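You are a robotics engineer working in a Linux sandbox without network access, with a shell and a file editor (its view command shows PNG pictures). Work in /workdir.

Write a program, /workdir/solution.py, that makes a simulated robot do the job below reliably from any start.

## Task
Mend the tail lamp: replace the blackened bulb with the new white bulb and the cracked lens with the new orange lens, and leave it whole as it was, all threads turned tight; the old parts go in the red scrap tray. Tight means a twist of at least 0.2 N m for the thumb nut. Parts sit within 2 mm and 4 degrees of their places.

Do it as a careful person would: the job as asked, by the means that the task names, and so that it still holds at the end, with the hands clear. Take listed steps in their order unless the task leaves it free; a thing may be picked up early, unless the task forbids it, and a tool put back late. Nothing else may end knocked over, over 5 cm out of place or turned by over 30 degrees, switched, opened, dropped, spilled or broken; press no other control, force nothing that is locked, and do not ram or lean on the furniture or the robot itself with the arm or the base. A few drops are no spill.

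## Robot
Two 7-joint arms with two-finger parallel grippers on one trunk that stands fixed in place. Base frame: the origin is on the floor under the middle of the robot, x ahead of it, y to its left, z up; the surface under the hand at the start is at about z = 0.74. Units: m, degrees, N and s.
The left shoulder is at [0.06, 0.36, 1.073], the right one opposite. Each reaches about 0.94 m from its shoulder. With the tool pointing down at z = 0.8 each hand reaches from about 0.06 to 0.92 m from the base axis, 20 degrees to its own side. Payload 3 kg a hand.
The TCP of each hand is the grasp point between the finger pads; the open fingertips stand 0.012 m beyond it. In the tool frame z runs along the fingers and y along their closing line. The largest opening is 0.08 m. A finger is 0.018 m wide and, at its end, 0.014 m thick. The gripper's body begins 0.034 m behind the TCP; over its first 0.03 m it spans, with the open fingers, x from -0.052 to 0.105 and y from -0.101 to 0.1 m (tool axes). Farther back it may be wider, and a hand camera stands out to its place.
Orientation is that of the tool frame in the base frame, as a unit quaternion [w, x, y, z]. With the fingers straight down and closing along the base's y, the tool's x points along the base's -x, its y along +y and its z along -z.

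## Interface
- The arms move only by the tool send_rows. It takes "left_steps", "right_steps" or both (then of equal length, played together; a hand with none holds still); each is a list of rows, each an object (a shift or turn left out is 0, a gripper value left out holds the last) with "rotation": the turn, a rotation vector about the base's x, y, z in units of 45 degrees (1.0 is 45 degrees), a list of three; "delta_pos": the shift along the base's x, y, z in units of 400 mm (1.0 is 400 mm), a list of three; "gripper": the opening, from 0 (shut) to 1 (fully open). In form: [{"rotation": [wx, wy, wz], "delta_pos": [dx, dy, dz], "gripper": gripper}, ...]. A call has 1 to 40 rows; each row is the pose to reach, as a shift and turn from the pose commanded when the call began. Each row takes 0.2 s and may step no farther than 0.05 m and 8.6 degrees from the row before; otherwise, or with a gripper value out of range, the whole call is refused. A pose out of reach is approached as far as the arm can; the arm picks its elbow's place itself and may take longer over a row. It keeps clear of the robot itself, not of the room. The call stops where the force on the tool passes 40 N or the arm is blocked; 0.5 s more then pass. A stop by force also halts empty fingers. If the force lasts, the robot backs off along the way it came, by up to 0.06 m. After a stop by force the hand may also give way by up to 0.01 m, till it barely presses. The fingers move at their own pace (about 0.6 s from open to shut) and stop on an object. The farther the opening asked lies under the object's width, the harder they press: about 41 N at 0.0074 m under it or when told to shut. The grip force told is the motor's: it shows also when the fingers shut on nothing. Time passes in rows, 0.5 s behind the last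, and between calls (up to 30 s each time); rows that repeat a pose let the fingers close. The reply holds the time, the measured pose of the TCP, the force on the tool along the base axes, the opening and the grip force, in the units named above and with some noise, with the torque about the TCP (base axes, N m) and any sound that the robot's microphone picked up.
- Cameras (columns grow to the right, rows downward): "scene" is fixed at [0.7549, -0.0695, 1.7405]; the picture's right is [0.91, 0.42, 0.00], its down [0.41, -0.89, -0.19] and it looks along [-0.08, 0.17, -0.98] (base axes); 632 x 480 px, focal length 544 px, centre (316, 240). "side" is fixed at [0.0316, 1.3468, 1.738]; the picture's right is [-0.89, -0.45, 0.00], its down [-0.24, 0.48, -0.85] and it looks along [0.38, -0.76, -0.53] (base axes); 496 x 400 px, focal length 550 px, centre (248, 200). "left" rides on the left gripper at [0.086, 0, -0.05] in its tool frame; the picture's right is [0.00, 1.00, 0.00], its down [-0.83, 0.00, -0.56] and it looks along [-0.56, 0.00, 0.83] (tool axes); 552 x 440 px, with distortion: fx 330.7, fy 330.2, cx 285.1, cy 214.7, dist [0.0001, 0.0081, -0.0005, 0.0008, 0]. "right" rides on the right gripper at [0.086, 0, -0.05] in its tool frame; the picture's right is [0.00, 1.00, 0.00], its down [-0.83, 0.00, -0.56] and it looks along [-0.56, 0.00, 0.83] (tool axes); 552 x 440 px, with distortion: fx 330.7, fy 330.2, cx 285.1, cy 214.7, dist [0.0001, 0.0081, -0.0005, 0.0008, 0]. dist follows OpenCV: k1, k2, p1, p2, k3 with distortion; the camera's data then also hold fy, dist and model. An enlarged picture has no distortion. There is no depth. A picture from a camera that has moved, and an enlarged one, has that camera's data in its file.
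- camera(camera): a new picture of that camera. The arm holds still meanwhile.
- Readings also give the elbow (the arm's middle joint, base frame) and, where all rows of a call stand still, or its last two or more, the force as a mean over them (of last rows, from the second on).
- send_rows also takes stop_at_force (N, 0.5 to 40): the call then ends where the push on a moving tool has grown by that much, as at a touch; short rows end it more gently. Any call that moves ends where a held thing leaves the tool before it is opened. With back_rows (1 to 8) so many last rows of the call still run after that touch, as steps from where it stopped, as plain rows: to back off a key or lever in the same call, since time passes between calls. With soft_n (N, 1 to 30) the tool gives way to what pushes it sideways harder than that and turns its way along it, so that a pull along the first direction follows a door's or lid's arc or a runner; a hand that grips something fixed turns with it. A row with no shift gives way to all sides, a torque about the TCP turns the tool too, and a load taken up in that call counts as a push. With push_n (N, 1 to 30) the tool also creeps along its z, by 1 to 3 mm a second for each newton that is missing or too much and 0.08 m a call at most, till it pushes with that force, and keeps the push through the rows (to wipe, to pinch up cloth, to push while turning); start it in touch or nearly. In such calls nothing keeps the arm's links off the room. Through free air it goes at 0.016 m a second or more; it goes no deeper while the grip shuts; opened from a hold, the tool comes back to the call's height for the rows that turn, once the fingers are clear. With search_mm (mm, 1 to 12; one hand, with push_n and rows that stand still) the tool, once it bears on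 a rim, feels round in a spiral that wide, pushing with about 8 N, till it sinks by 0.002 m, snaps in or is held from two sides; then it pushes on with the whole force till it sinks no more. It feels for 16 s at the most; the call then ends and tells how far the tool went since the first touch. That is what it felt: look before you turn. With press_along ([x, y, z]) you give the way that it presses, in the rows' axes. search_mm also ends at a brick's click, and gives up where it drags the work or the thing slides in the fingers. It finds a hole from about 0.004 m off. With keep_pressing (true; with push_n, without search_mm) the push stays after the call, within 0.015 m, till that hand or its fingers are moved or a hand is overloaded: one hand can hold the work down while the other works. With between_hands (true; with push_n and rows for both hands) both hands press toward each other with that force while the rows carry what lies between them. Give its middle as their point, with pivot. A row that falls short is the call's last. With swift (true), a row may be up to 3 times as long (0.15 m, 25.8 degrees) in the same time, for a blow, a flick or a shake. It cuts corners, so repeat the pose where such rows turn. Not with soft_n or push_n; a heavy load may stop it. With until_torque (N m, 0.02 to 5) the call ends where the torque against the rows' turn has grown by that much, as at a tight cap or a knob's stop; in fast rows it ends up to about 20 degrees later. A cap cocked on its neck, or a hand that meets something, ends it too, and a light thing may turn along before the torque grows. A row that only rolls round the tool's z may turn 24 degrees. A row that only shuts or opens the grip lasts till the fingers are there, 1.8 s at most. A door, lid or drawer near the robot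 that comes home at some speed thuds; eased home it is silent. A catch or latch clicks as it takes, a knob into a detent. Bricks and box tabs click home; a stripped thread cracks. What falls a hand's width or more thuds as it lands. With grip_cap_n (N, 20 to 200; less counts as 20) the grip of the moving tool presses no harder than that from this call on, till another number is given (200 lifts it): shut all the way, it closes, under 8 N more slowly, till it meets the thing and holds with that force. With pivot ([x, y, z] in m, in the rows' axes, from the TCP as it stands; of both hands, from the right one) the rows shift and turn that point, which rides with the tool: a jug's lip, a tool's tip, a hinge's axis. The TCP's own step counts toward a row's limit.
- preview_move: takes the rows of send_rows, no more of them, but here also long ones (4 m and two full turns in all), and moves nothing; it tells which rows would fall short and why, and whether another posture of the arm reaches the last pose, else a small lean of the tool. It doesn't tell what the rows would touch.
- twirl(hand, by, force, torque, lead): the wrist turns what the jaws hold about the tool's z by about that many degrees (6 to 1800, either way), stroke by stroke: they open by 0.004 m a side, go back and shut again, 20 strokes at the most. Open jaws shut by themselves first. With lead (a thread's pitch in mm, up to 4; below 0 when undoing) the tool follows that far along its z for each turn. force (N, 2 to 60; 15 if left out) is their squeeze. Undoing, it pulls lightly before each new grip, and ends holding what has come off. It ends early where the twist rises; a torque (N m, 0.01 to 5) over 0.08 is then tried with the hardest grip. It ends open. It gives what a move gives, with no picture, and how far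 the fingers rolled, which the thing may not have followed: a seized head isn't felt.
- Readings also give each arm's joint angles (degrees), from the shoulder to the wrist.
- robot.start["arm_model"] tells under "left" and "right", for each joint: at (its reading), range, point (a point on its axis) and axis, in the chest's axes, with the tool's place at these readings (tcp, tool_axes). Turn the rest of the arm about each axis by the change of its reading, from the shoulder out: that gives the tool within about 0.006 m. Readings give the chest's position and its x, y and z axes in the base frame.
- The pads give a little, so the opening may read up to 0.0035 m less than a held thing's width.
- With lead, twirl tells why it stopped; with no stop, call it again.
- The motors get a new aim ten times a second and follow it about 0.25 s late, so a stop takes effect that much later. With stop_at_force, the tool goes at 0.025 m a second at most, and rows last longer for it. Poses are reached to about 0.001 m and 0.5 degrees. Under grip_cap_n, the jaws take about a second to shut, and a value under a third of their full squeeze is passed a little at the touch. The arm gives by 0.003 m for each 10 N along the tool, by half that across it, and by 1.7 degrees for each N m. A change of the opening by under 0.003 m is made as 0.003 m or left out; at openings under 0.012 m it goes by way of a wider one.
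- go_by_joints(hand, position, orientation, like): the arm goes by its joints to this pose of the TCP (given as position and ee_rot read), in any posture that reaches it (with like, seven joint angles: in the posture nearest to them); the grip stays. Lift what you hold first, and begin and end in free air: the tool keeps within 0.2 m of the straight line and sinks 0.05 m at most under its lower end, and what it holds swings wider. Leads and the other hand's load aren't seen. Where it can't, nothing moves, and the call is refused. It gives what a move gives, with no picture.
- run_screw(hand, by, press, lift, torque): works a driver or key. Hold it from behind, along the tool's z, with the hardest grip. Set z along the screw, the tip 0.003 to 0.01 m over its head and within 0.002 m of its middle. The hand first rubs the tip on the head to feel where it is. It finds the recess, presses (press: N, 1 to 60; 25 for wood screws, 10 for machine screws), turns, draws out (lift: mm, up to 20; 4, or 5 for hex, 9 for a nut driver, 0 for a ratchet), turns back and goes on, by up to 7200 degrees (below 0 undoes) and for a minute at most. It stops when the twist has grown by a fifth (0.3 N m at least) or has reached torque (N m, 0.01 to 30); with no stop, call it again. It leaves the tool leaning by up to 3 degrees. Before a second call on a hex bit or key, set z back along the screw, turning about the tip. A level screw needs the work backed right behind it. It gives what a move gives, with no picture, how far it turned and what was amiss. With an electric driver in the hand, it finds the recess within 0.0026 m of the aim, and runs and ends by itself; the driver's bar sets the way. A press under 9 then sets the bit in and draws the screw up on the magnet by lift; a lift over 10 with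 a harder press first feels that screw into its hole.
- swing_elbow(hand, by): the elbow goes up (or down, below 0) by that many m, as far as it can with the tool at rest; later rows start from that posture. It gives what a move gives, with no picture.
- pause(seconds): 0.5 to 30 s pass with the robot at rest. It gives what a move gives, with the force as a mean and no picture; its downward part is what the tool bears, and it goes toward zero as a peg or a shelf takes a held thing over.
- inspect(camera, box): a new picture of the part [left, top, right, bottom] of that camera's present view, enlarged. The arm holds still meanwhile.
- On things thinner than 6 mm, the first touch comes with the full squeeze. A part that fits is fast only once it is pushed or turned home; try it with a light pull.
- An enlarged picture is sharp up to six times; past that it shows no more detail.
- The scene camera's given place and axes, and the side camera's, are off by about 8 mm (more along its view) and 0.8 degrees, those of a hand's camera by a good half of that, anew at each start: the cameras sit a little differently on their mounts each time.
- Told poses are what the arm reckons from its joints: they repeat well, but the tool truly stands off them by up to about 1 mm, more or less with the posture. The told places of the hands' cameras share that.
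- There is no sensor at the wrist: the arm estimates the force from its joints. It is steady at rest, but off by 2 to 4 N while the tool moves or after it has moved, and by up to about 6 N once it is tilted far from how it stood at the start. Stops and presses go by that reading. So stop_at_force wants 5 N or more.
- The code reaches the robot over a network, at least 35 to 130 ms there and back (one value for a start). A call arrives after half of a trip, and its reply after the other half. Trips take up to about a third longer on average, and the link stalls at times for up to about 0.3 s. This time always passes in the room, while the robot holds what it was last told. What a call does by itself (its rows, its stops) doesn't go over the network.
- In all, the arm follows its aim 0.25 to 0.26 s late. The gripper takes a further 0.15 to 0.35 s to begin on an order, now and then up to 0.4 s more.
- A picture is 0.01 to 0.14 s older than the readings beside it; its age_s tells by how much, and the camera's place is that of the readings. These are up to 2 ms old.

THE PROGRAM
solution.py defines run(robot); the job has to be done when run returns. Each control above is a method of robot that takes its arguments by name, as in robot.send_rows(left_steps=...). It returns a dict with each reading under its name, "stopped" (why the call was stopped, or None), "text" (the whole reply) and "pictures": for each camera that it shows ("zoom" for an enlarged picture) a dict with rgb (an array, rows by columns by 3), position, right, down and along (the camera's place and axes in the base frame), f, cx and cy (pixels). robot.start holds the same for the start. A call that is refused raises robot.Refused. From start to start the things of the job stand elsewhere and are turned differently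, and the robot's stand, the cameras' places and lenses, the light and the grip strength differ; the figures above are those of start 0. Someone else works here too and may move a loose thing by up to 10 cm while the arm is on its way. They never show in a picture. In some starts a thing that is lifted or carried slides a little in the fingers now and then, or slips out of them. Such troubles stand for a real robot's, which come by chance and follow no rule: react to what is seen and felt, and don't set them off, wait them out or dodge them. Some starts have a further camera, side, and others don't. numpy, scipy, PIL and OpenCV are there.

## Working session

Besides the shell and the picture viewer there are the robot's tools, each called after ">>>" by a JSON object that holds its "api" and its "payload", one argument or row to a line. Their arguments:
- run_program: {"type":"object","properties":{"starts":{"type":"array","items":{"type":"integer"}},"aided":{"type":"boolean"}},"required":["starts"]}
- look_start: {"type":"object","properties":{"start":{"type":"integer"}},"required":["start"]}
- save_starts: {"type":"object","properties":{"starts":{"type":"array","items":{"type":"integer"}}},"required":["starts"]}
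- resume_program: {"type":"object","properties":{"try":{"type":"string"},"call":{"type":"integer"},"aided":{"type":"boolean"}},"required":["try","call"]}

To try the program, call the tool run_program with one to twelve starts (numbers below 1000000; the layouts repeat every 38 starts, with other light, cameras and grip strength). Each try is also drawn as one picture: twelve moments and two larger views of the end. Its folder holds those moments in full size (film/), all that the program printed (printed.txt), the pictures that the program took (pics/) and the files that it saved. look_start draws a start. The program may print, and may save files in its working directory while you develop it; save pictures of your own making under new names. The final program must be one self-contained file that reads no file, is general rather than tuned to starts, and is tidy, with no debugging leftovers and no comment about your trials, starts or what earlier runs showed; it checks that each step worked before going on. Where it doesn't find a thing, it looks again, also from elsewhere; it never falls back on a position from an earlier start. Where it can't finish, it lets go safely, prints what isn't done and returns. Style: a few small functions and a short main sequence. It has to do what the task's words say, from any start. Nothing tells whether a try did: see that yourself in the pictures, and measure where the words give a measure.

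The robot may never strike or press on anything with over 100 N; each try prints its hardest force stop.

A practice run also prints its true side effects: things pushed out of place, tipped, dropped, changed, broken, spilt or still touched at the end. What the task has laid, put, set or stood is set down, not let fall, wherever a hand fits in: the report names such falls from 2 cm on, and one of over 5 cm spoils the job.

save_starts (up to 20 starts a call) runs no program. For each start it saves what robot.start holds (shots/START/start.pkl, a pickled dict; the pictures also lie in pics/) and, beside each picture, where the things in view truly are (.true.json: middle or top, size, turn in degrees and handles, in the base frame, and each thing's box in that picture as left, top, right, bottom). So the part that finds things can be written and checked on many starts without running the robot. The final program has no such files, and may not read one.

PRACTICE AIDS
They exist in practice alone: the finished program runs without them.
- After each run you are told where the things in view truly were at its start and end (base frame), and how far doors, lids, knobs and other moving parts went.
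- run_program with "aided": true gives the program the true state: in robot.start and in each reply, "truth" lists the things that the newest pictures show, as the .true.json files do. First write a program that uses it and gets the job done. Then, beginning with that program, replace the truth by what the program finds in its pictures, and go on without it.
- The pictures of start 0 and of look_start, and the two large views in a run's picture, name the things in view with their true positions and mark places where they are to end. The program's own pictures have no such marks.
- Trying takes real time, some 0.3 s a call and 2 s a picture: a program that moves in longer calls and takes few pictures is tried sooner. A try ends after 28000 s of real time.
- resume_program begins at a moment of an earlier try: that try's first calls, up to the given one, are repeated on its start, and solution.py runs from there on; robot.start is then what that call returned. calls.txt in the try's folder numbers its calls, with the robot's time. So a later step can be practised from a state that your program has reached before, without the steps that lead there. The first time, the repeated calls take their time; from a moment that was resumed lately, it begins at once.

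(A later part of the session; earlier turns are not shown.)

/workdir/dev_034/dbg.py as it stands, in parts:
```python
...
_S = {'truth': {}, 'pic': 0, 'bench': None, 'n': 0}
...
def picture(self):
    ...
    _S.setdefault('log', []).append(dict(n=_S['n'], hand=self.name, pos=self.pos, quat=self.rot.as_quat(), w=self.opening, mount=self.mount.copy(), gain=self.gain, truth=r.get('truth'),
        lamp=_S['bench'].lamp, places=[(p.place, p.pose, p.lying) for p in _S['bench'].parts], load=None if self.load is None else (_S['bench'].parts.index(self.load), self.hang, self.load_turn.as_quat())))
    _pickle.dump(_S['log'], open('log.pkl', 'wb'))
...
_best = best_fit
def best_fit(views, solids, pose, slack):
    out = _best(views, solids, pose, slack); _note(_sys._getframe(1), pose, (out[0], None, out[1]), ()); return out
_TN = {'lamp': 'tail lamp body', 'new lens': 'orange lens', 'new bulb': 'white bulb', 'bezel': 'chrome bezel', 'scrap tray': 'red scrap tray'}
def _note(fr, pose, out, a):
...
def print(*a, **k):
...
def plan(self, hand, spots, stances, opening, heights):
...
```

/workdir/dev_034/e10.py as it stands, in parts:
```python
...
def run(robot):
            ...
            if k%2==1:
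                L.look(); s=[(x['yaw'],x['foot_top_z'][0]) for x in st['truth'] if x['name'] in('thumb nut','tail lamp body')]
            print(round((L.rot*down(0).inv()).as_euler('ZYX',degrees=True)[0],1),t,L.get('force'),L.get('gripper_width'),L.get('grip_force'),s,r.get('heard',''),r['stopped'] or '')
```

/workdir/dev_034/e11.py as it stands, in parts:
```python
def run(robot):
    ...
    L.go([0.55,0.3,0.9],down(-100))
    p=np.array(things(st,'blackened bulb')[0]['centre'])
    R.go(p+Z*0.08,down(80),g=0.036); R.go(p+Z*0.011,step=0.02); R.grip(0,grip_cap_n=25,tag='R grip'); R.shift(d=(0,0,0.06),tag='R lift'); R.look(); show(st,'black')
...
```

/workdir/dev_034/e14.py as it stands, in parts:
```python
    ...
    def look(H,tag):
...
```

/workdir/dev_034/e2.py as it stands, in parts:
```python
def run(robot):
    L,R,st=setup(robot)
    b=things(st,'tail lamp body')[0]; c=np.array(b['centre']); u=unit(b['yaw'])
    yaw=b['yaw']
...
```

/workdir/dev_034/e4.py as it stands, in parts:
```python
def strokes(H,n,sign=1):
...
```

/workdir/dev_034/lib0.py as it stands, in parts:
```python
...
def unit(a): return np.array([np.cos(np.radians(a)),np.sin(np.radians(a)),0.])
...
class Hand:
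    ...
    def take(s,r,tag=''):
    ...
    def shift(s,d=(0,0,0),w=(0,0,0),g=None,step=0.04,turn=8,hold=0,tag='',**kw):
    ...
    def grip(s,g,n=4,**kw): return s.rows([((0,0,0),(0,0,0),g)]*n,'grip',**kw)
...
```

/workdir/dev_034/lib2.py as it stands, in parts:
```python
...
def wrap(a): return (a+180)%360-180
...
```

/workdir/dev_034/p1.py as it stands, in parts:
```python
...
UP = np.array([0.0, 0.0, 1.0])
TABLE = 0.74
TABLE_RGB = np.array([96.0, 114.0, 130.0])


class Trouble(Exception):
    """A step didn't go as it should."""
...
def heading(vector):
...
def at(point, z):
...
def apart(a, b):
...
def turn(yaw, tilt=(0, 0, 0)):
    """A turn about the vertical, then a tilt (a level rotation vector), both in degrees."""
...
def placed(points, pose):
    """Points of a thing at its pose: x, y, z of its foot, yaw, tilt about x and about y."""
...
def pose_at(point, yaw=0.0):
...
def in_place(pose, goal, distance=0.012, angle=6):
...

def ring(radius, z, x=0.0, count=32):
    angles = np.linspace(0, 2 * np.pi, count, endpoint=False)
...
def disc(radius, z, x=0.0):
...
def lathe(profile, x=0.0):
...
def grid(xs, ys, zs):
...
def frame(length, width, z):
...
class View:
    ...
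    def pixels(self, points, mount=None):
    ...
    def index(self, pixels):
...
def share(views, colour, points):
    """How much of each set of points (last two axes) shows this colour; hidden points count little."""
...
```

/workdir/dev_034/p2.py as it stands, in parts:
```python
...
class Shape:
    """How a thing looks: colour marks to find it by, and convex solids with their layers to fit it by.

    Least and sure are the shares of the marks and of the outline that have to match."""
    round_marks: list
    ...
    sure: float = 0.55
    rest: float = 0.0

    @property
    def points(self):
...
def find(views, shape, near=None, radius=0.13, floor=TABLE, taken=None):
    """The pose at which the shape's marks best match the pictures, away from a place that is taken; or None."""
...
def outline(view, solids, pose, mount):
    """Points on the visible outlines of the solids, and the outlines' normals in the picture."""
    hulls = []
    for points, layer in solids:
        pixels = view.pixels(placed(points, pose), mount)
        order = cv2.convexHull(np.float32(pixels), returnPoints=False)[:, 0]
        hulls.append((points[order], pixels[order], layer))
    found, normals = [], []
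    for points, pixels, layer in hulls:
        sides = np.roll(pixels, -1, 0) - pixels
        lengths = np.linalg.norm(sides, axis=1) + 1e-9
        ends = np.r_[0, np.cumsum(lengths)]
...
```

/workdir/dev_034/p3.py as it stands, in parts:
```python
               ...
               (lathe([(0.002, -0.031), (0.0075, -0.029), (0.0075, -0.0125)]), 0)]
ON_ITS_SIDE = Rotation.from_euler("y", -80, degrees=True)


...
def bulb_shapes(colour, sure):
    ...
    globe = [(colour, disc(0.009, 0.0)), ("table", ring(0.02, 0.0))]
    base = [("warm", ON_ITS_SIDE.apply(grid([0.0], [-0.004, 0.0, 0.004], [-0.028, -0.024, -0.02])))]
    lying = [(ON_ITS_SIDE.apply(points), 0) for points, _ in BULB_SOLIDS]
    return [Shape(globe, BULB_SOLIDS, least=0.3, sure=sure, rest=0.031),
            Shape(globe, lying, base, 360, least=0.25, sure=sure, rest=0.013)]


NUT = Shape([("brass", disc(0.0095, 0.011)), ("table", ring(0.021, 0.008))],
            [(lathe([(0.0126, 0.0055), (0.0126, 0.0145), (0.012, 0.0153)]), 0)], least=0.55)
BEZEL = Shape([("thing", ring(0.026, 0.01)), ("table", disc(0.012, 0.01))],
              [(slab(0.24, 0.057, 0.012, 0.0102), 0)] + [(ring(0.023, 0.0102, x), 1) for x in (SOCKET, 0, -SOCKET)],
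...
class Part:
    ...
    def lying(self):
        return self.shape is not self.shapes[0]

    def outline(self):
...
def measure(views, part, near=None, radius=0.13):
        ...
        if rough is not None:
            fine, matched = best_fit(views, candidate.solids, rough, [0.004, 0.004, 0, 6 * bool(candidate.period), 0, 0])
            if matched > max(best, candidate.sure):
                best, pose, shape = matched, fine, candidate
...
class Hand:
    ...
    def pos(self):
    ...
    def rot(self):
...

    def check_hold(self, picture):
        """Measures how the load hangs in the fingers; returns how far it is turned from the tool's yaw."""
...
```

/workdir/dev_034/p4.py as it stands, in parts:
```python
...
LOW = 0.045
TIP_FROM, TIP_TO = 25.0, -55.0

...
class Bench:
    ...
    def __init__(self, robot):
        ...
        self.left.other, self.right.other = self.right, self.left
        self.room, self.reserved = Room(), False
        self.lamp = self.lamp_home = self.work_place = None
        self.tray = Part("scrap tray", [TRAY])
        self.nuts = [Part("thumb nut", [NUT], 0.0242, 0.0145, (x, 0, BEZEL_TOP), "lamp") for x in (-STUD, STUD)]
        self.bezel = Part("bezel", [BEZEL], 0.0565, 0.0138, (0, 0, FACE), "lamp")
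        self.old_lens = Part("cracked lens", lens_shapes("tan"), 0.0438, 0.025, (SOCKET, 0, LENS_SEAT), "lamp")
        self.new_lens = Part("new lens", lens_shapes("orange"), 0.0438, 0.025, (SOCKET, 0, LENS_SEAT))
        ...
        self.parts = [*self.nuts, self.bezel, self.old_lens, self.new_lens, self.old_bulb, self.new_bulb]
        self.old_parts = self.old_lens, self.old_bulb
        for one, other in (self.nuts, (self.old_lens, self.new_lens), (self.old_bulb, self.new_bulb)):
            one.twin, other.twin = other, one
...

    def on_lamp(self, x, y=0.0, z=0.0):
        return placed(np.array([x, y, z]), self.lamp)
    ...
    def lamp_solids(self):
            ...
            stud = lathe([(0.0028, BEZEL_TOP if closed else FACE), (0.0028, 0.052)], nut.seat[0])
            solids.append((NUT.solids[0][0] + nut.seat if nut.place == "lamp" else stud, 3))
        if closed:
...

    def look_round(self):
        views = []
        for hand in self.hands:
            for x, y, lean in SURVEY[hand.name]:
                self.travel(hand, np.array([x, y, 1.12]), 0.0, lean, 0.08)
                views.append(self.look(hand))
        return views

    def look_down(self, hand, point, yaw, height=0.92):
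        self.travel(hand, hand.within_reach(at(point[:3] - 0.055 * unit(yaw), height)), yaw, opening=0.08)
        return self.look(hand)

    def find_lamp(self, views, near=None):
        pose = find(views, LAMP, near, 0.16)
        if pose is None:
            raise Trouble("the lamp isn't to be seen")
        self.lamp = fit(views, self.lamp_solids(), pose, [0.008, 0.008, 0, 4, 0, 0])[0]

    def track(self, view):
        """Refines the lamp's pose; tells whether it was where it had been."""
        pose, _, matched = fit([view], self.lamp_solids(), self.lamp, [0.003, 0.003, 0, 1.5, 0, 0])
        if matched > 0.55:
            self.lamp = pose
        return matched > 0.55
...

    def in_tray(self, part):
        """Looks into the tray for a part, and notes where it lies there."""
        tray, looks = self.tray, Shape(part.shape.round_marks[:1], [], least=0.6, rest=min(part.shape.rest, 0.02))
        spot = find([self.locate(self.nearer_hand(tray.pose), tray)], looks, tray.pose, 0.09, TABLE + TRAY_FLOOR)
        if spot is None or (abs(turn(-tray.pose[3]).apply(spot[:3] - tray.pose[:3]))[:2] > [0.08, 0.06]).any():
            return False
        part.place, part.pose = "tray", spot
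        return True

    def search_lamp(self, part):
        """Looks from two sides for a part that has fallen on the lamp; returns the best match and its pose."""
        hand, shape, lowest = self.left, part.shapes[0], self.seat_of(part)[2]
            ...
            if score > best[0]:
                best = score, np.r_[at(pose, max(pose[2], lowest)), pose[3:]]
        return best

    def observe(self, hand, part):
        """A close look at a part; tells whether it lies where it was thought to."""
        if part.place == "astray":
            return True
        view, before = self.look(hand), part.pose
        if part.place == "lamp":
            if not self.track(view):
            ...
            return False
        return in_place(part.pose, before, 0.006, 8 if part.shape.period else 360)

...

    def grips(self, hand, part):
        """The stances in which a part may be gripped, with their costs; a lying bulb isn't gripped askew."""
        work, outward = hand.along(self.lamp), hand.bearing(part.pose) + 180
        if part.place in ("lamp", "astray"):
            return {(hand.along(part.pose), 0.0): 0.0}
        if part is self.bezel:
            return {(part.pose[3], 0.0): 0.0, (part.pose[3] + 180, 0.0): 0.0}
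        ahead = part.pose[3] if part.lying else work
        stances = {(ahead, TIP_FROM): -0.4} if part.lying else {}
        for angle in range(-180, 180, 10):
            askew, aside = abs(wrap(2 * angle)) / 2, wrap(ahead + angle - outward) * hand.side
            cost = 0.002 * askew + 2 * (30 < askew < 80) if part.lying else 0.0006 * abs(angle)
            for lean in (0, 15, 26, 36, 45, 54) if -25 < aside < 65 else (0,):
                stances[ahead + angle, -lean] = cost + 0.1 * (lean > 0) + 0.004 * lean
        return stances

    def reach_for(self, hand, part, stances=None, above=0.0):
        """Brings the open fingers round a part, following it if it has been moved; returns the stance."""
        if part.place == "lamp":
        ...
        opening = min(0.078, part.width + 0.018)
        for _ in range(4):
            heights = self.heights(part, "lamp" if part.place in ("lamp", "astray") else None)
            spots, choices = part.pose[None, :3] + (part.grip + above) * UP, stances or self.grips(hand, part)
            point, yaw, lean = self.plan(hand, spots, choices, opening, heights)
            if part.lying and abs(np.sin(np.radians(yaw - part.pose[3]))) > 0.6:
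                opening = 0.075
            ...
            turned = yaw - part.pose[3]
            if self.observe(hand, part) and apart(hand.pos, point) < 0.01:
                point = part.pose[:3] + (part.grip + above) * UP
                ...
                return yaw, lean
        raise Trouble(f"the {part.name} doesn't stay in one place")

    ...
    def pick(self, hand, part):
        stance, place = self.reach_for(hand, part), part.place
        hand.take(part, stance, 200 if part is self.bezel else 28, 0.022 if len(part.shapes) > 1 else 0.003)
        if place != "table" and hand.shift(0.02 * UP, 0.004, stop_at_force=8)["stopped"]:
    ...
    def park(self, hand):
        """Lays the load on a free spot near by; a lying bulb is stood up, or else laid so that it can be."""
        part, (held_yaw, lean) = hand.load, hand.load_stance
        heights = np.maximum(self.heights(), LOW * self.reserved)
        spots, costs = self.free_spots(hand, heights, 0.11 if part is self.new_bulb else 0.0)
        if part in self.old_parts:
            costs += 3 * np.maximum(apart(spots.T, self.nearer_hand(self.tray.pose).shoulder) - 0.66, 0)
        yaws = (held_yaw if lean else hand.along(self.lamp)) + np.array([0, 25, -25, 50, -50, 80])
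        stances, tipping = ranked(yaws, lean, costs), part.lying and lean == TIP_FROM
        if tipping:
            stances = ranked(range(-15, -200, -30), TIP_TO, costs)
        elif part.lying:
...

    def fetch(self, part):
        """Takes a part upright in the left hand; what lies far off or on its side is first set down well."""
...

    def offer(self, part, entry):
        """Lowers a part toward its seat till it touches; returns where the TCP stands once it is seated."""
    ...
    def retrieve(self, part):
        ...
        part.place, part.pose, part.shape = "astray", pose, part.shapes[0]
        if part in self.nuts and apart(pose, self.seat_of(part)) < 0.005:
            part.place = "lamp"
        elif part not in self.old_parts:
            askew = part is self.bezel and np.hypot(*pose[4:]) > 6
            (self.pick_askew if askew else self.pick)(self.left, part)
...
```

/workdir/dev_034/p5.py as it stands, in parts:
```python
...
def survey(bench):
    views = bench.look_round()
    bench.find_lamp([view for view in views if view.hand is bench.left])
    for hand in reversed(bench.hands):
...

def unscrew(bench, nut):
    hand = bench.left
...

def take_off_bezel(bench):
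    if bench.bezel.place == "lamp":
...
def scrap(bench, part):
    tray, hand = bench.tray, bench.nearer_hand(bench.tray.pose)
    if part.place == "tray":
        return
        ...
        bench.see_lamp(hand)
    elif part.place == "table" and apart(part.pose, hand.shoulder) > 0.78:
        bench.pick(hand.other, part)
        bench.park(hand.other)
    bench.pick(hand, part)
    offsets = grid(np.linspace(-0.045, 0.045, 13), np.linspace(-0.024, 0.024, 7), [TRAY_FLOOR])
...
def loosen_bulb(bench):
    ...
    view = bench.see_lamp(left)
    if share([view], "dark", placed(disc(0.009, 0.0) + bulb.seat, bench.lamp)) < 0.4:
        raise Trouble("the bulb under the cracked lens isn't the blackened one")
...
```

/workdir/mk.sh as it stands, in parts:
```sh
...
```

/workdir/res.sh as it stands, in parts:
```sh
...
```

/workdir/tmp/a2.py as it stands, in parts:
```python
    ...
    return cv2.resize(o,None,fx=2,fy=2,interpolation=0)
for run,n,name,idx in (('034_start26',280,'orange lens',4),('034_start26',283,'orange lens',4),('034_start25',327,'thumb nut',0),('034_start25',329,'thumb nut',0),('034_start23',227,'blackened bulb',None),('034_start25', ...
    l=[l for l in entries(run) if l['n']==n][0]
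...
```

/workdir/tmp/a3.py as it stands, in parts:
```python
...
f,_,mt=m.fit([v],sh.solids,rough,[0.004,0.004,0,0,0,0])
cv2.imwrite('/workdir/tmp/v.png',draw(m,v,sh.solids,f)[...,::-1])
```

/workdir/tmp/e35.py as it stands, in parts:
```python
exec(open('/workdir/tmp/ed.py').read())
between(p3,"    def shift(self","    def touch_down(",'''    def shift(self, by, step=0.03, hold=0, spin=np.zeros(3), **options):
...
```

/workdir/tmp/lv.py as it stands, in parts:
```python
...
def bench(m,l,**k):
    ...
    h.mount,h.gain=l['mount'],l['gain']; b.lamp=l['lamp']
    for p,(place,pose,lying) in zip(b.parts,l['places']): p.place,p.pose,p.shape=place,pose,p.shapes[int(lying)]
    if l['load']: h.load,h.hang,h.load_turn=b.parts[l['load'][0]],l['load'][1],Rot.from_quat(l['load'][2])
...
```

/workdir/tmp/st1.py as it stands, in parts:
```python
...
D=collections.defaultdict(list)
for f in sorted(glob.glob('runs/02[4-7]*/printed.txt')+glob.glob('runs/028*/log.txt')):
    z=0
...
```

```bash
cd /workdir && cat > tmp/ed_a.py <<'E'
exec(open('/workdir/tmp/ed.py').read())
# ---- fitting
between(p2,'def best_fit(', None, '''def best_fit(views, shape, pose):
    """Fits from the pose, and from round about it while that doesn't match well; returns the best pose and its match."""
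    unmarked = shape.period and not shape.turning_marks
    slack = [0.004, 0.004, 0, 20 if unmarked else 6 * bool(shape.period), 0, 0]
    starts = ([pose_at(pose, yaw) for yaw in range(0, 360, 30)] if unmarked
              else [pose] + [pose + pose_at(0.004 * unit(angle)) for angle in range(0, 360, 90)])
    best = pose, 0.0
    for reaches in ((12, 8, 5, 3, 2, 2), (6, 4, 3, 2, 2)):
        for start in starts:
            if best[1] < 0.8:
                fine, _, matched = fit(views, shape.solids, start, slack, reaches=reaches)
                best = (fine, matched) if matched > best[1] + 0.03 else best
        starts = [best[0] + pose_at(0.003 * unit(angle)) for angle in range(0, 360, 45)]
    return best
''')
sub(p2,'''    Least and sure are the shares of the marks and of the outline that have to match."""''',
'''    Least and sure are the shares of the marks and of the outline that have to match. Rest is the height of its
    origin over the table; tilt is how far it has tipped over, with its lower end toward its yaw."""''')
sub(p2,'''    rest: float = 0.0
''','''    rest: float = 0.0
    tilt: float = 0.0
''')
sub(p3,'''            fine, matched = best_fit(views, candidate.solids, rough, [0.004, 0.004, 0, 6 * bool(candidate.period), 0, 0])''',
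'''            fine, matched = best_fit(views, candidate, rough)''')
sub(p3,'''ON_ITS_SIDE = Rotation.from_euler("y", -80, degrees=True)
''','''NUT_HEAD = lathe([(0.0126, 0.0055), (0.0126, 0.0145), (0.012, 0.0153)])
NUT_HUB = lathe([(0.0067, 0.0), (0.0067, 0.0055)])


def tipped(points, tilt):
    return turn(0, [0, -tilt, 0]).apply(points)
''')
sub(p3,'''    base = [("warm", ON_ITS_SIDE.apply(grid([0.0], [-0.004, 0.0, 0.004], [-0.028, -0.024, -0.02])))]
    lying = [(ON_ITS_SIDE.apply(points), 0) for points, _ in BULB_SOLIDS]
''','''    base = [("warm", tipped(grid([0.0], [-0.004, 0.0, 0.004], [-0.028, -0.024, -0.02]), 80))]
    lying = [(tipped(points, 80), 0) for points, _ in BULB_SOLIDS]
''')
sub(p3,'''sure=sure, rest=0.013)]


NUT = Shape([("brass", disc(0.0095, 0.011)), ("table", ring(0.021, 0.008))],
            [(lathe([(0.0126, 0.0055), (0.0126, 0.0145), (0.012, 0.0153)]), 0)], least=0.55)
''','''sure=sure, rest=0.013, tilt=80)]


def nut_shape(tilt):
    """Upright, tipped on its rim, on edge or upside down; the origin lies under the middle of its head."""
    pieces = [NUT_HEAD, NUT_HUB, ring(0.0026, 0.0153 * (tilt < 180))]
    pieces = [tipped(points - 0.0104 * UP, tilt) for points in pieces]
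    rest = 0.003 * bool(tilt)
    lift = -np.vstack(pieces)[:, 2].min() - rest
    layers = {90: (0, 0), 180: (0, 1, 2)}.get(tilt, (0, 0, 1))
    solids = [(points + lift * UP, layer) for points, layer in zip(pieces, layers)]
    marks = [("brass", disc(0.006 if tilt == 90 else 0.0095, lift)), ("table", ring(0.021, 0.008))]
    return Shape(marks, solids, period=360 * bool(tilt % 180), least=0.55, rest=rest, tilt=tilt)


NUTS = [nut_shape(tilt) for tilt in (0, 43, 90, 180)]
''')
sub(p3,'''        return self.shape is not self.shapes[0]
''','''        return self.shape.tilt > 0
''')
sub(p4,'Part("thumb nut", [NUT], ','Part("thumb nut", NUTS, ')
sub(p4,'NUT.solids[0][0] + nut.seat','NUT_HEAD + nut.seat')
sub(dbg,'''def best_fit(views, solids, pose, slack):
    out = _best(views, solids, pose, slack); _note(''','''def best_fit(views, shape, pose):
    out = _best(views, shape, pose); _note(''')
E
python3 tmp/ed_a.py && cat > tmp/a4.py <<'E'
from lv import *
import time
m=M()
ims=[]
def crop(im,v,p,k=2,r=70):
    c=np.int32((v.pixels(np.array(p))+0.5)*k); im=np.pad(im,((r,r),(r,r),(0,0))); return im[c[1]:c[1]+2*r,c[0]:c[0]+2*r]
for run,ns in (('034_start25',(310,323,327,329,331,335,337,341)),):
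  for l in entries(run):
    if l['n'] not in ns: continue
    b,h,v=bench(m,l)
    t=min(true(l,'thumb nut'),key=lambda t:np.linalg.norm(t['centre']-l['pos']))
    col=[];out=[]; t0=time.time()
    for sh in m.NUTS:
        im=cv2.resize(v.rgb,None,fx=2,fy=2,interpolation=cv2.INTER_CUBIC)
        r=m.find([v],sh,np.array(t['centre']),0.015)
        if r is not None:
            p,mt=m.best_fit([v],sh,r); draw(m,v,sh.solids,p,im); out.append('%d: %.2f %s %d'%(sh.tilt,mt,np.round(1000*(p[:2]-t['centre'][:2]),1),p[3]))
        col.append(crop(im,v,t['centre']))
    print(l['n'],t['tilt'],' | '.join(out),'%.1fs'%(time.time()-t0))
    ims.append(np.vstack(col))
cv2.imwrite('/workdir/tmp/v.png',cv2.resize(np.hstack(ims)[...,::-1],None,fx=1.6,fy=1.6))
E
cd tmp && python3 a4.py
```

```text
310 0 0: 0.82 [-1.3  0.1] 0 | 43: 0.56 [-2.5  1.3] -8 | 90: 0.74 [-2.4  2.6] 113 | 180: 0.38 [-0.2 -3. ] 0 0.3s
323 43 0: 0.62 [2.6 1.4] 0 | 43: 1.00 [-0.1  0.8] 193 | 90: 0.74 [-3.4  0.7] 186 | 180: 0.54 [5.6 0.5] 0 0.2s
327 43 0: 0.45 [ 1.3 -1.8] 0 | 43: 0.83 [0.8 0.7] 194 | 90: 0.78 [0.4 1.3] 148 | 180: 0.34 [ 1.4 -4.2] 0 0.3s
329 43 0: 0.60 [2.8 1.1] 0 | 43: 0.96 [-0.   0.9] 192 | 90: 0.83 [-1.4  1.1] -1 | 180: 0.56 [5.2 0.4] 0 0.2s
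331 43 0: 0.44 [ 1.1 -1.2] 0 | 43: 0.89 [0.8 1. ] 194 | 90: 0.74 [0.6 1.5] 147 | 180: 0.37 [ 1.1 -4.3] 0 0.2s
335 43 0: 0.80 [ 0.1 -0.2] 0 | 43: 0.92 [0.7 1.1] 190 | 90: 0.83 [0.1 2. ] 278 | 180: 0.67 [ 0.1 -3. ] 0 0.2s
337 43 0: 0.44 [ 2.1 -1.7] 0 | 43: 0.85 [0.9 0.8] 196 | 90: 0.70 [-0.3  1.8] 156 | 180: 0.37 [ 3.2 -6.5] 0 0.3s
341 43 0: 0.40 [ 1.6 -1.4] 0 | 43: 0.80 [0.8 1. ] 193 | 90: 0.64 [-1.2  2.6] 330 | 180: 0.39 [ 2.9 -4.8] 0 0.3s
```

View /workdir/tmp/v.png

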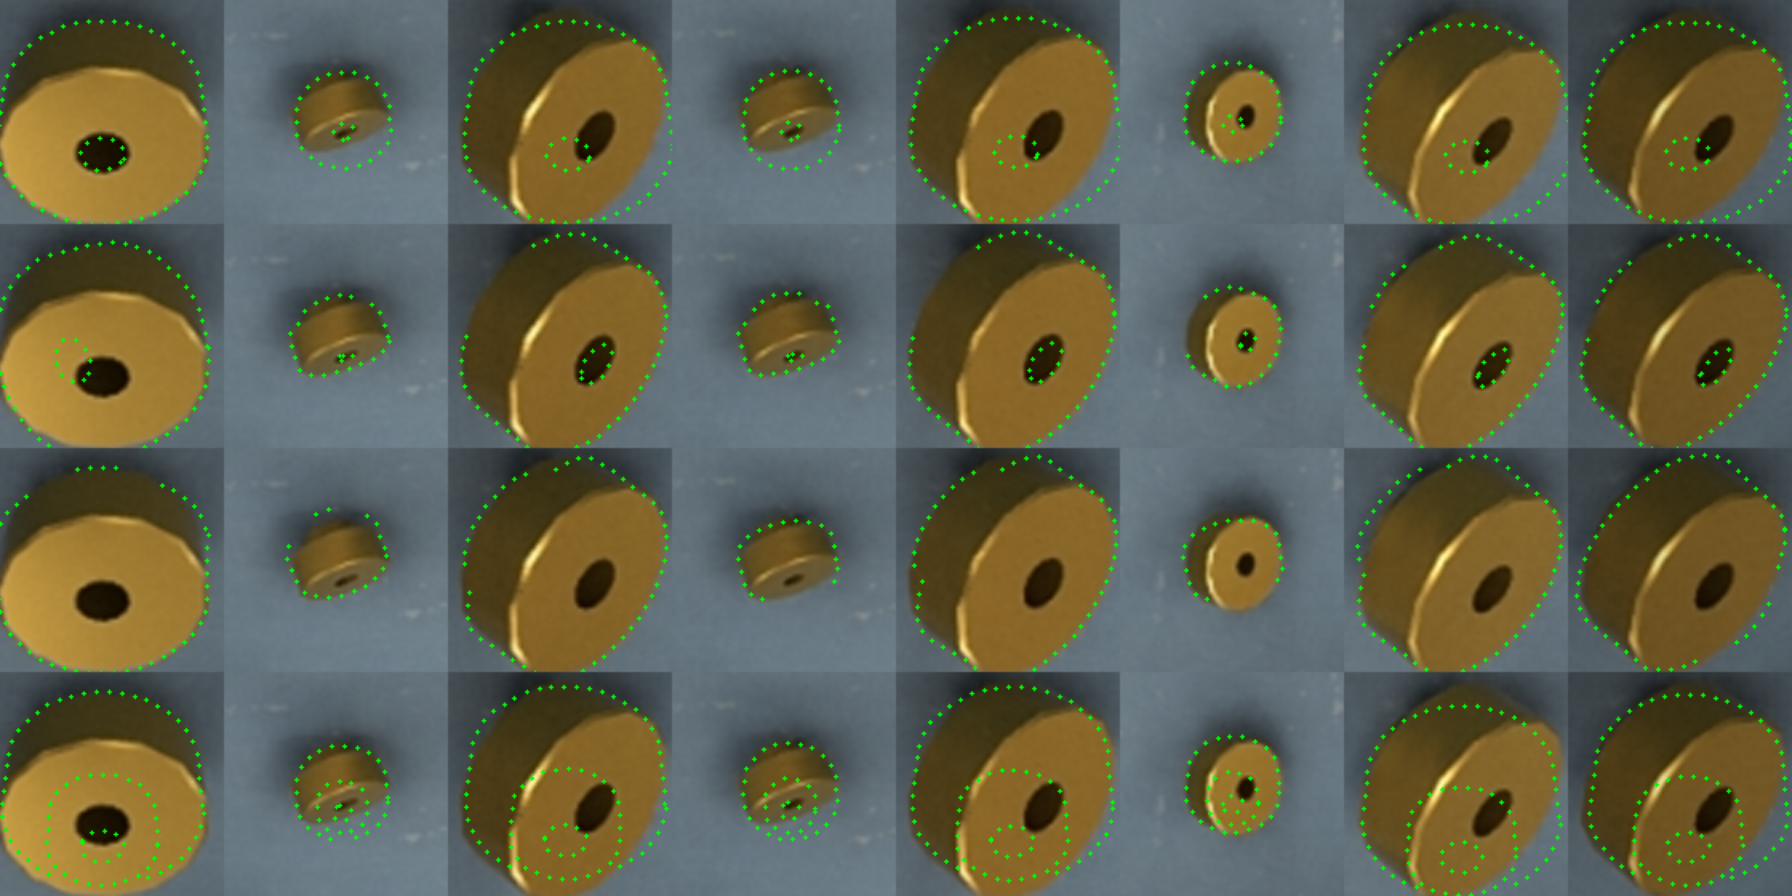

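```bash
cd /workdir && cat > tmp/ed_b.py <<'E'
exec(open('/workdir/tmp/ed.py').read())
between(p3,'def nut_shape(','NUTS = ','''def nut_shape(tilt):
    """Upright, tipped on its rim, on edge or upside down; the origin lies under the middle of its head."""
    rest = 0.003 * bool(tilt)
    pieces = [tipped(points - 0.0104 * UP, tilt) for points, _ in NUT_SOLIDS]
    lift = -np.vstack(pieces)[:, 2].min() - rest
    solids = [(points + lift * UP, layer) for points, (_, layer) in zip(pieces, NUT_SOLIDS)]
    marks = [("brass", disc(0.006 if tilt == 90 else 0.0095, lift)), ("table", ring(0.021, 0.008))]
    return Shape(marks, solids, period=360 * bool(tilt % 180), least=0.55, rest=rest, tilt=tilt)


''')
sub(p3,'''NUT_HUB = lathe([(0.0067, 0.0), (0.0067, 0.0055)])
''','''NUT_SOLIDS = [(NUT_HEAD, 0), (lathe([(0.0067, 0.0), (0.0067, 0.0055)]), 0),
              (ring(0.0123, 0.0151), 1), (ring(0.0028, 0.0151), 2),
              (ring(0.0126, 0.0055)[::-1], 1), (ring(0.0067, 0.0)[::-1], 2), (ring(0.0028, 0.0)[::-1], 3)]
''')
sub(p2,'''    """Points on the visible outlines of the solids, and the outlines' normals in the picture."""
    hulls = []
    for points, layer in solids:
        pixels = view.pixels(placed(points, pose), mount)
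        order = cv2.convexHull(np.float32(pixels), returnPoints=False)[:, 0]
        hulls.append((points[order], pixels[order], layer))
''','''    """Points on the visible outlines of the solids, and the outlines' normals in the picture.

    A single ring is a face, which shows only from the side where it runs anticlockwise."""
    hulls = []
    for points, layer in solids:
        pixels = np.float32(view.pixels(placed(points, pose), mount))
        if len(points) > RING or cv2.contourArea(pixels, True) < 0:
            order = cv2.convexHull(pixels, returnPoints=False)[:, 0]
            hulls.append((points[order], pixels[order], layer))
''')
sub(p1,'def ring(radius, z, x=0.0, count=32):','def ring(radius, z, x=0.0, count=RING):')
sub(p1,'''TABLE_RGB = np.array([96.0, 114.0, 130.0])
''','''TABLE_RGB = np.array([96.0, 114.0, 130.0])
RING = 32
''')
E
python3 tmp/ed_b.py; cd tmp; python3 - <<'E'
from lv import *
m=M()
print([len(p) for p,_ in m.BEZEL.solids],[len(p) for p,_ in m.TRAY.solids],[len(p) for p,_ in m.LENS_SOLIDS],[len(p) for p,_ in m.BULB_SOLIDS])
E
python3 a4.py
```

```text
[28, 32, 32, 32] [56] [64, 160] [512, 96]
310 0 0: 0.86 [-1.3  0.2] 0 | 43: 0.42 [-2.6  1.4] -8 | 90: 0.40 [-2.5  2.8] 74 | 180: 0.49 [ 0.1 -3.1] 0 0.4s
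323 43 0: 0.51 [-2.4  1. ] 0 | 43: 0.94 [0.1 0.8] 193 | 90: 0.70 [-0.7  1.1] 6 | 180: 0.51 [4.9 0.8] 0 0.3s
327 43 0: 0.33 [ 1.  -1.7] 0 | 43: 0.88 [0.4 0.9] 200 | 90: 0.48 [0.4 1.3] 148 | 180: 0.31 [ 1.  -3.7] 0 0.4s
329 43 0: 0.54 [-2.   1.2] 0 | 43: 0.91 [0.3 1. ] 191 | 90: 0.68 [-0.6  1.2] 7 | 180: 0.56 [1.9 0.5] 0 0.4s
331 43 0: 0.31 [ 0.6 -0.5] 0 | 43: 0.89 [0.5 1.2] 199 | 90: 0.46 [0.6 1.5] 148 | 180: 0.28 [ 0.7 -3.5] 0 0.4s
335 43 0: 0.59 [ 0.3 -0.1] 0 | 43: 0.94 [0.5 1.1] 197 | 90: 0.71 [3.5 0.1] 153 | 180: 0.54 [ 0.2 -2.8] 0 0.4s
337 43 0: 0.35 [ 2.1 -1.4] 0 | 43: 0.87 [0.5 1. ] 200 | 90: 0.43 [-2.1  1.7] -15 | 180: 0.34 [ 3.2 -4.3] 0 0.4s
341 43 0: 0.29 [ 0.7 -0.5] 0 | 43: 0.86 [0.3 1.3] 200 | 90: 0.46 [-0.4  2.1] 153 | 180: 0.28 [ 2.6 -4.1] 0 0.4s
```

```bash
cd /workdir && cat > tmp/ed_c.py <<'E'
exec(open('/workdir/tmp/ed.py').read())
sub(p2,'len(points) > RING or','len(points) != RING or')
# lamp from the best picture; each round from other places
between(p4,'    def look_round(self):','    def look_down(','''    def look_round(self):
        """Pictures of the whole table, each time from other places."""
        views, aside = [], 0.05 * bool(self.rounds) * unit(137 * self.rounds)
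        self.rounds += 1
        for hand in self.hands:
            for x, y, lean in SURVEY[hand.name]:
                self.travel(hand, aside + [x, y, 1.12], 0.0, lean, 0.08)
                views.append(self.look(hand))
        return views

''')
sub(p4,'self.room, self.reserved = Room(), False','self.room, self.reserved, self.rounds = Room(), False, 0')
between(p4,'    def find_lamp(','    def track(','''    def find_lamp(self, views, near=None):
        """Takes the lamp's pose from the picture that it matches best."""
        roughs = [(view, find([view], LAMP, near, 0.16)) for view in views]
        fits = [fit([view], self.lamp_solids(), rough, [0.008, 0.008, 0, 4, 0, 0])
                for view, rough in roughs if rough is not None]
        pose, _, matched = max(fits, key=lambda result: result[2], default=(None, None, 0.0))
        if matched < 0.42:
            raise Trouble("the lamp isn't to be seen")
        self.lamp = pose

''')
sub(p5,'bench.find_lamp([view for view in views if view.hand is bench.left])','bench.find_lamp(views)')
# tray
between(p4,'    def in_tray(','    def search_lamp(','''    def in_tray(self, part):
        """Looks into the tray for a part, and notes where it lies there."""
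        view, (colour, marks) = self.locate(self.nearer_hand(self.tray.pose), self.tray), part.shape.round_marks[0]
        inside = grid(0.003 * np.arange(-22, 23), 0.003 * np.arange(-15, 16), [TRAY_FLOOR + min(part.shape.rest, 0.02)])
        spots = placed(inside, self.tray.pose)
        shares = share([view], colour, spots[:, None] + marks)
        if shares.max() > 0.38:
            part.place, part.pose = "tray", pose_at(spots[shares > 0.9 * shares.max()].mean(0))
        return shares.max() > 0.38

''')
sub(p5,'bench.lamp)) < 0.4:','bench.lamp)) < 0.2:')
# a bulb astray on the lamp: which way its base points
sub(p4,'''                best = score, np.r_[at(pose, max(pose[2], lowest)), pose[3:]]
        return best
''','''                best = score, np.r_[at(pose, max(pose[2], lowest)), pose[3:]]
        if best[0] and part in self.bulbs:
            colour, marks = part.shapes[1].turning_marks[0]
            best[1][3] = max(self.lamp[3] + np.arange(0, 360, 10),
                             key=lambda yaw: share(views, colour, placed(marks, pose_at(best[1], yaw))))
        return best
''')
sub(p4,'''        self.old_parts = self.old_lens, self.old_bulb
        for one, other in (self.nuts, (self.old_lens, self.new_lens), (self.old_bulb, self.new_bulb)):''',
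'''        self.old_parts, self.bulbs = (self.old_lens, self.old_bulb), (self.old_bulb, self.new_bulb)
        for one, other in (self.nuts, self.bulbs, (self.old_lens, self.new_lens)):''')
sub(p4,'0.022 if len(part.shapes) > 1 else 0.003','0.022 if part in self.bulbs else 0.003')
# observe / grips / reach_for
sub(p4,'view, before = self.look(hand), part.pose\n','view, before, shape = self.look(hand), part.pose, part.shape\n')
sub(p4,'return in_place(part.pose, before, 0.006, 8 if part.shape.period else 360)','return part.shape is shape and in_place(part.pose, before, 0.006, 12 if shape.period else 360)')
between(p4,'    def grips(','    def reach_for(','''    def grips(self, hand, part):
        """The stances in which a part may be gripped, with their costs; what has tipped over isn't gripped askew."""
        outward, directed = hand.bearing(part.pose) + 180, part.shape.period
        if part.place in ("lamp", "astray"):
            return {(hand.along(part.pose), 0.0): 0.0}
        if part is self.bezel:
            return {(part.pose[3], 0.0): 0.0, (part.pose[3] + 180, 0.0): 0.0}
        ahead = part.pose[3] if directed else hand.along(self.lamp)
        stances = {(ahead + angle, TIP_FROM): -0.4 for angle in range(0, 1 if directed else 360, 30) if part.lying}
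        for angle in range(-180, 180, 10):
            askew, aside = abs(wrap(2 * angle)) / 2, wrap(ahead + angle - outward) * hand.side
            unsafe = 30 < askew < 80 if part in self.bulbs else askew > 15
            cost = 0.002 * askew + 2 * unsafe if directed else 0.0006 * abs(angle)
            for lean in (0, 15, 26, 36, 45, 54) if -25 < aside < 65 else (0,):
                stances[ahead + angle, -lean] = cost + 0.1 * (lean > 0) + 0.004 * lean
        return stances

''')
sub(p4,'''        for _ in range(4):
            heights = self.heights(part, "lamp" if''','''        for close_look in (True, True, True, False):
            heights = self.heights(part, "lamp" if''')
sub(p4,'if self.observe(hand, part) and apart(hand.pos, point) < 0.01:','if (not close_look or self.observe(hand, part)) and apart(hand.pos, point) < 0.01:')
sub(p4,'''raise Trouble(f"the {part.name} doesn't stay in one place")''','''raise Trouble(f"the hand doesn't get over the {part.name}")''')
sub(p4,'if part.lying and abs(np.sin(','if part.lying and part in self.bulbs and abs(np.sin(')
# park
sub(p4,'''"""Lays the load on a free spot near by; a lying bulb is stood up, or else laid so that it can be."""''',
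 '''"""Lays the load on a free spot near by; what has tipped over is stood up, or else laid so that it can be."""''')
sub(p4,'''        spots, costs = self.free_spots(hand, heights, 0.11 if part is self.new_bulb else 0.0)
        if part in self.old_parts:
            costs += 3 * np.maximum(apart(spots.T, self.nearer_hand(self.tray.pose).shoulder) - 0.66, 0)
''','''        spots, costs = self.free_spots(hand, heights, 0.11 * (part.lying or part is self.new_bulb))
        if self.user(part) is not hand:
            costs += 3 * np.maximum(apart(spots.T, hand.other.shoulder) - 0.64, 0)
''')
sub(p4,'ranked(range(-15, -200, -30), TIP_TO, costs)','ranked(hand.side * np.arange(-15, -200, -30), TIP_FROM - min(part.shape.tilt, 80), costs)')
sub(p4,'TIP_FROM, TIP_TO = 25.0, -55.0','TIP_FROM = 25.0')
sub(p4,'''    def on_lamp(self''','''    def user(self, part):
        return self.nearer_hand(self.tray.pose) if part in self.old_parts else self.left

    def on_lamp(self''')
between(p4,'    def fetch(','    def offer(','''    def hand_over(self, part):
        """What lies too far off for the hand that needs it is laid nearer by the other hand."""
        hand = self.user(part)
        if part.place == "table" and apart(part.pose, hand.shoulder) > max(0.72, apart(part.pose, hand.other.shoulder)):
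            self.pick(hand.other, part)
            self.park(hand.other)

    def hook_clear(self, hand, part):
        """Draws the bezel by its middle hole to where there is room to grip it, if there is none where it lies."""
        heights = np.maximum(self.heights(part), 0.02 * ~self.room.past_edge(0.01))
        point, rim = at(part.pose, TABLE + FINGERTIP + 0.003), placed(frame(0.23, 0.045, 0.0), part.pose)
        shifts = grid(0.01 * np.arange(-12, 13), 0.01 * np.arange(-12, 13), [0.0])
        swept_over = sum(self.room.overlap(heights, rim + stage * shifts[:, None]) for stage in (0.4, 0.7, 1.0))
        costs = np.linalg.norm(shifts, axis=1) + (1 + 5 * swept_over) * shifts.any(1)
        goal, yaw, _ = self.plan(hand, point + shifts, ranked(part.pose[3] + [0, 180], 0.0, costs), 0.075, heights)
        if apart(goal, point) > 0.005:
            _, yaw, _ = self.plan(hand, point[None], ranked(yaw + np.array([90, -90, 45, -45]), 0.0, 0.0), 0.0, heights)
            self.travel(hand, point + 0.05 * UP, yaw, opening=0.0)
            self.lower(hand, point, yaw, 0.0, part.name)
            hand.go(goal + 0.012 * unit(heading(goal - point)), yaw, step=0.005, stop_at_force=8)
            part.pose[:2] = hand.pos[:2]
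            hand.back_off()
            self.locate(hand, part)

    def fetch(self, part):
        """Takes a part upright in the left hand; what lies far off or tipped over is first set down well."""
        self.hand_over(part)
        if part is self.bezel:
            self.hook_clear(self.left, part)
        for _ in range(5):
            self.pick(self.left, part)
            if not part.lying and self.left.load_stance[1] == 0:
                return
            self.park(self.left)
        raise Trouble(f"the {part.name} can't be taken upright")

''')
sub(p4,'part.pose[3] + [0, 180]','part.pose[3] + np.array([0, 180])')
sub(p4,'''        if part in self.nuts and apart(pose, self.seat_of(part)) < 0.005:
            part.place = "lamp"
        elif part not in self.old_parts:
''','''        on_its_stud = part in self.nuts and apart(pose, self.seat_of(part)) < 0.005
        if not on_its_stud and part not in self.old_parts:
''')
sub(p5,'''    tray, hand = bench.tray, bench.nearer_hand(bench.tray.pose)
''','''    tray, hand = bench.tray, bench.user(part)
''')
sub(p5,'''    elif part.place == "table" and apart(part.pose, hand.shoulder) > 0.78:
        bench.pick(hand.other, part)
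        bench.park(hand.other)
''','''    bench.hand_over(part)
''')
between(p5,'def unscrew(','def take_off_bezel(','''def uncatch(hand, point, yaw):
    """A nut that has caught on the very start of its thread comes off only after a turn in."""
    hand.settle(point, yaw + STROKE / 2)
    strokes(hand, 4, -1)
    hand.settle(point - 4 * STROKE_LEAD * UP, yaw - STROKE / 2)
    for _ in range(2):
        strokes(hand, 4, 1)


def unscrew(bench, nut):
    hand, place = bench.left, nut.place
    if place not in ("lamp", "astray"):
        return
    bench.see_lamp(hand)
    yaw, _ = bench.reach_for(hand, nut)
    nut.pose[2] = TABLE + BEZEL_TOP + THREAD
    point = nut.pose[:3] + nut.grip * UP
    hand.grip(0.032)
    if place == "lamp":
        hand.settle(point - THREAD * UP, yaw - STROKE / 2)
        for shut in [0.017] + [0.021] * 7:
            strokes(hand, 4, 1, shut)
    for again in range(6):
        if again or place == "astray":
            uncatch(hand, point, yaw)
        hand.settle(point, yaw)
        hand.take(nut, (yaw, 0.0))
        if hand.lifts_freely(0.004, 0.02):
            return bench.park(hand)
        nut.place, hand.load = place, None
        hand.go(point, yaw)
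        hand.grip(0.032)
    raise Trouble("the thumb nut doesn't come off")


''')
sub(dbg,'''p.shapes[int(lying)]''','''p.shapes[int(lying)]''')
s=open(dbg).read().replace("p.pose, p.lying)","p.pose, p.shapes.index(p.shape))"); open(dbg,'w').write(s)
E
python3 tmp/ed_c.py && ./mk.sh && cat > tmp/a5.py <<'E'
from lv import *
import os
m=M(); seen=set()
for d in sorted(glob.glob('/workdir/runs/*/log.pkl'))[::-1]:
    run=d.split('/')[-2]; s=run.split('_')[1]
    if s in seen: continue
    try: L=entries(run)
    except AssertionError: continue
    if L[0]['gain'] is not None: continue
    seen.add(s); out=[]
    T=[t for l in L[:6] for t in true(l,'tail lamp body')][0]
    for l in L[:5]:
        b,h,v=bench(m,l); r=m.find([v],m.LAMP)
        if r is None: out.append('   -    '); continue
        p,_,mt=m.fit([v],b.lamp_solids(),r,[0.008,0.008,0,4,0,0]); e=1000*m.apart(p,T['centre'])
        out.append('%.2f%s%3d'%(mt,' ' if e<15 and abs(m.wrap(p[3]-T['yaw']))<4 else '*',e))
    print(s.ljust(8),' | '.join(out))
E
cd tmp && time python3 a5.py
```

```text
1456 solution.py
start7   0.86   1 |    -     | 0.72   3 | 0.85   7 |    -    
start4      -     |    -     | 0.83   1 | 0.78* 15 |    -    
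start30  0.75  12 | 0.67   9 | 0.67   6 | 0.82   7 |    -    
start3   0.92   7 | 0.93   5 | 0.89   4 | 0.88   6 |    -    
start29  0.81   6 | 0.84   6 | 0.87   7 | 0.75   2 |    -    
start28     -     |    -     | 0.73   5 | 0.82   3 | 0.42* 17
start26     -     | 0.24*284 | 0.92   7 | 0.77   5 | 0.77   6
start25     -     | 0.72   5 | 0.86   2 | 0.92   1 |    -    
start24     -     |    -     |    -     | 0.59   7 | 0.51* 16
start23  0.56  12 | 0.80   3 | 0.93   2 | 0.88   1 |    -    
start1      -     | 0.73   5 | 0.78   7 | 0.80   3 |    -    
start0   0.81   2 | 0.85   3 | 0.80   5 | 0.66   3 |    -    
start9   0.90   2 | 0.83   2 | 0.77   1 | 0.82   6 |    -    
start22  0.50*  6 | 0.81   2 | 0.83   0 | 0.76   4 |    -    
start21     -     |    -     | 0.60*  7 | 0.90   5 | 0.78   3
start20  0.76   8 | 0.69   5 | 0.75   3 | 0.61   4 |    -    
start19     -     |    -     | 0.80   5 | 0.93   5 | 0.41* 10
start16     -     | 0.81  10 | 0.91   7 | 0.89   5 |    -    
start14     -     |    -     | 0.90   7 | 0.81   2 | 0.70   2
start6      -     | 0.78   4 | 0.89   4 | 0.84   4 |    -    
start36  0.79   2 | 0.81   0 | 0.70   2 |    -     |    -    
start31     -     | 0.78   1 | 0.81   5 | 0.92   4 |    -    
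start12  0.51* 16 | 0.89   8 | 0.87   8 | 0.78   4 |    -    
start11  0.92   6 | 0.92   3 | 0.88   2 | 0.92  11 |    -    
start10     -     | 0.88   4 | 0.83   1 | 0.91   5 |    -    
start8      -     | 0.91   5 | 0.76   1 | 0.87   5 |    -    
start27     -     | 0.51  12 | 0.84   7 | 0.79   3 |    -    
start2      -     | 0.73   5 | 0.71   9 | 0.56  10 |    -    
start18  0.60*  1 | 0.86   1 | 0.80   1 | 0.94   1 |    -    
start17     -     |    -     | 0.79   3 | 0.86   2 |    -    
start15  0.45* 24 | 0.88   7 | 0.82   8 | 0.92   4 |    -    
start5   0.53*  6 | 0.86   6 | 0.78   3 | 0.75   4 |    -    
start35     -     |    -     | 0.74   4 | 0.79   2 |    -    
start13     -     | 0.87   7 | 0.89   6 | 0.54*  4 |    -    
real	0m26.816s
user	0m26.446s
sys	0m0.696s
```

```bash
cd /workdir && cat > tmp/a6.py <<'E'
from lv import *
import re,collections,os
from multiprocessing import Pool
m=M()
TN={'new lens':'orange lens','new bulb':'white bulb','bezel':'chrome bezel','scrap tray':'red scrap tray'}
def job(run):
    try: L=entries(run)
    except AssertionError: return []
    f='/workdir/runs/%s/log.txt'%run
    txt=open(f if os.path.exists(f) else f.replace('log.txt','printed.txt')).read()
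    want=set(re.findall(r"#(\d+) +fit (measure|check_hold) (.*?) \[",txt)); out=[]
    for l in L:
        for n,kind,name in want:
            if int(n)!=l['n'] or not l['mount'].any() or name=='scrap tray': continue
            ts=true(l,TN.get(name,name))
            if not ts: continue
            t=min(ts,key=lambda t:np.linalg.norm(t['centre']-l['pos']))
            b,h,v=bench(m,l,see_load=kind=='check_hold')
            if kind=='check_hold':
                if name!='thumb nut': continue
                th=m.pose_at(h.pos+h.rot.apply(h.hang),h.stance[0])
                p,_,mt=m.fit([v],h.load.shape.solids,th,[0.002,0.002,0.004,0,2,2],reaches=(24,16,12,8,5,3,2,2))
                out.append(('hold',run,n,mt,1000*m.apart(p,t['centre']),1000*(p[2]+0.0076-t['centre'][2]),np.hypot(*p[4:]),t['tilt'])); continue
            if t['centre'][2]>0.768 or m.apart(t['centre'],l['pos'])>0.2 or (name=='blackened bulb' and t['centre'][1]<-0.03): continue
            part=[p for p in b.parts if p.name==name][0]; part.twin=None; res=[]
            for sh in part.shapes:
                r=m.find([v],sh,np.array(t['centre']),0.02)
                if r is not None:
                    p,mt=m.best_fit([v],sh,r); res.append((mt,sh.tilt,1000*m.apart(p,t['centre'])))
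            out.append((name,run,n,sorted(res)[::-1],t['tilt'],round(l['pos'][2],2)))
    return out
runs=[d.split('/')[-2] for d in sorted(glob.glob('/workdir/runs/*/log.pkl')) if d.split('/')[-2][:3] in ('025','026','027','028','034')]
R=sum(Pool(2).map(job,runs),[]); pickle.dump(R,open('/workdir/tmp/reg.pkl','wb'))
H=np.array([r[3:] for r in R if r[0]=='hold']); print('hold',len(H),np.percentile(H,[0,10,50,90,100],axis=0).round(2))
for name in ('thumb nut','new lens','cracked lens','new bulb','bezel','blackened bulb'):
    X=[r for r in R if r[0]==name]; ok=[r for r in X if r[3] and abs(r[3][0][1]-r[4])<25]
    print(name,len(X),'right shape',len(ok),'match',np.percentile([r[3][0][0] for r in ok],[0,5,50]).round(2) if ok else '','err',np.percentile([r[3][0][2] for r in ok],[50,95,100]).round(1) if ok else '')
    for r in [r for r in X if r not in ok][:8]: print('   ',r[1:3],[(round(a,2),b,round(c)) for a,b,c in r[3]],r[4:])
    if name=='thumb nut': print('   margins',np.sort([round(r[3][0][0]-r[3][1][0],2) for r in ok if len(r[3])>1])[:12])
E
cd tmp && time python3 a6.py
```

```text
hold 37 [[ 0.53  0.09 -0.87  0.03  0.  ]
 [ 0.74  0.3  -0.37  0.24  0.  ]
 [ 0.83  0.82  0.06  1.18  0.  ]
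 [ 0.93  1.52  0.71  1.92  1.  ]
 [ 0.95  3.63  1.47  2.18  1.  ]]
thumb nut 119 right shape 116 match [0.61 0.77 0.89] err [1.3 2.5 3.1]
    ('034_start0', '758') [(np.float64(0.85), 43, 5), (np.float64(0.83), 0, 2), (np.float64(0.59), 180, 5), (np.float64(0.58), 90, 1)] (0, np.float64(0.95))
    ('034_start0', '764') [(np.float64(0.43), 90, 6), (np.float64(0.41), 43, 2), (np.float64(0.34), 180, 4)] (0, np.float64(0.82))
    ('034_start0', '809') [(np.float64(0.47), 90, 6), (np.float64(0.4), 180, 3), (np.float64(0.37), 43, 4)] (0, np.float64(0.82))
   margins [0.01 0.03 0.07 0.07 0.08 0.09 0.1  0.1  0.11 0.12 0.12 0.12]
new lens 92 right shape 92 match [0.68 0.7  0.88] err [2.1 4.3 4.4]
cracked lens 4 right shape 4 match [0.94 0.95 0.98] err [0.9 1.5 1.6]
new bulb 94 right shape 94 match [0.72 0.78 0.91] err [ 8.5 10.8 11.3]
bezel 41 right shape 39 match [0.82 0.84 0.96] err [1.  2.  2.2]
    ('025_start15', '382') [] (0, np.float64(0.8))
    ('026_start15', '382') [] (0, np.float64(0.8))
blackened bulb 12 right shape 12 match [0.82 0.85 0.92] err [1.3 1.8 2. ]
real	0m43.546s
user	1m9.460s
sys	0m0.731s
```

```bash
cd /workdir && python3 - <<'E'
exec(open('/workdir/tmp/ed.py').read())
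sub(p3,'if matched > max(best, candidate.sure):','if matched > max(best + 0.03, candidate.sure):')
E
cat > tmp/flip.py <<'E'

_so = screw_on
def screw_on(bench, nut):
    hand = bench.left
    if nut is bench.nuts[0] and not _S.get('flipped'):
        _S['flipped'] = True
        bench.locate(hand, nut)
        for k in range(2):
            stance = bench.reach_for(hand, nut, {(-70.0, TIP_FROM): 0.0} if k == 0 else {(nut.pose[3] + 180, TIP_FROM): 0.0})
            hand.take(nut, stance); hand.shift(0.025 * UP)
            heights = bench.heights(); spots, costs = bench.free_spots(hand, heights, 0.11)
            bench.set_down(hand, spots, ranked([-70], -55, costs), heights)
            nut.shape, nut.pose[2] = nut.shapes[0], TABLE
            bench.locate(hand, nut); print('FORCED flip', nut.shape.tilt, nut.pose)
    return _so(bench, nut)
E
./res.sh 034_start25 11 12
```

```text
1595 solution.py
resume 034_start25 at call 306
```

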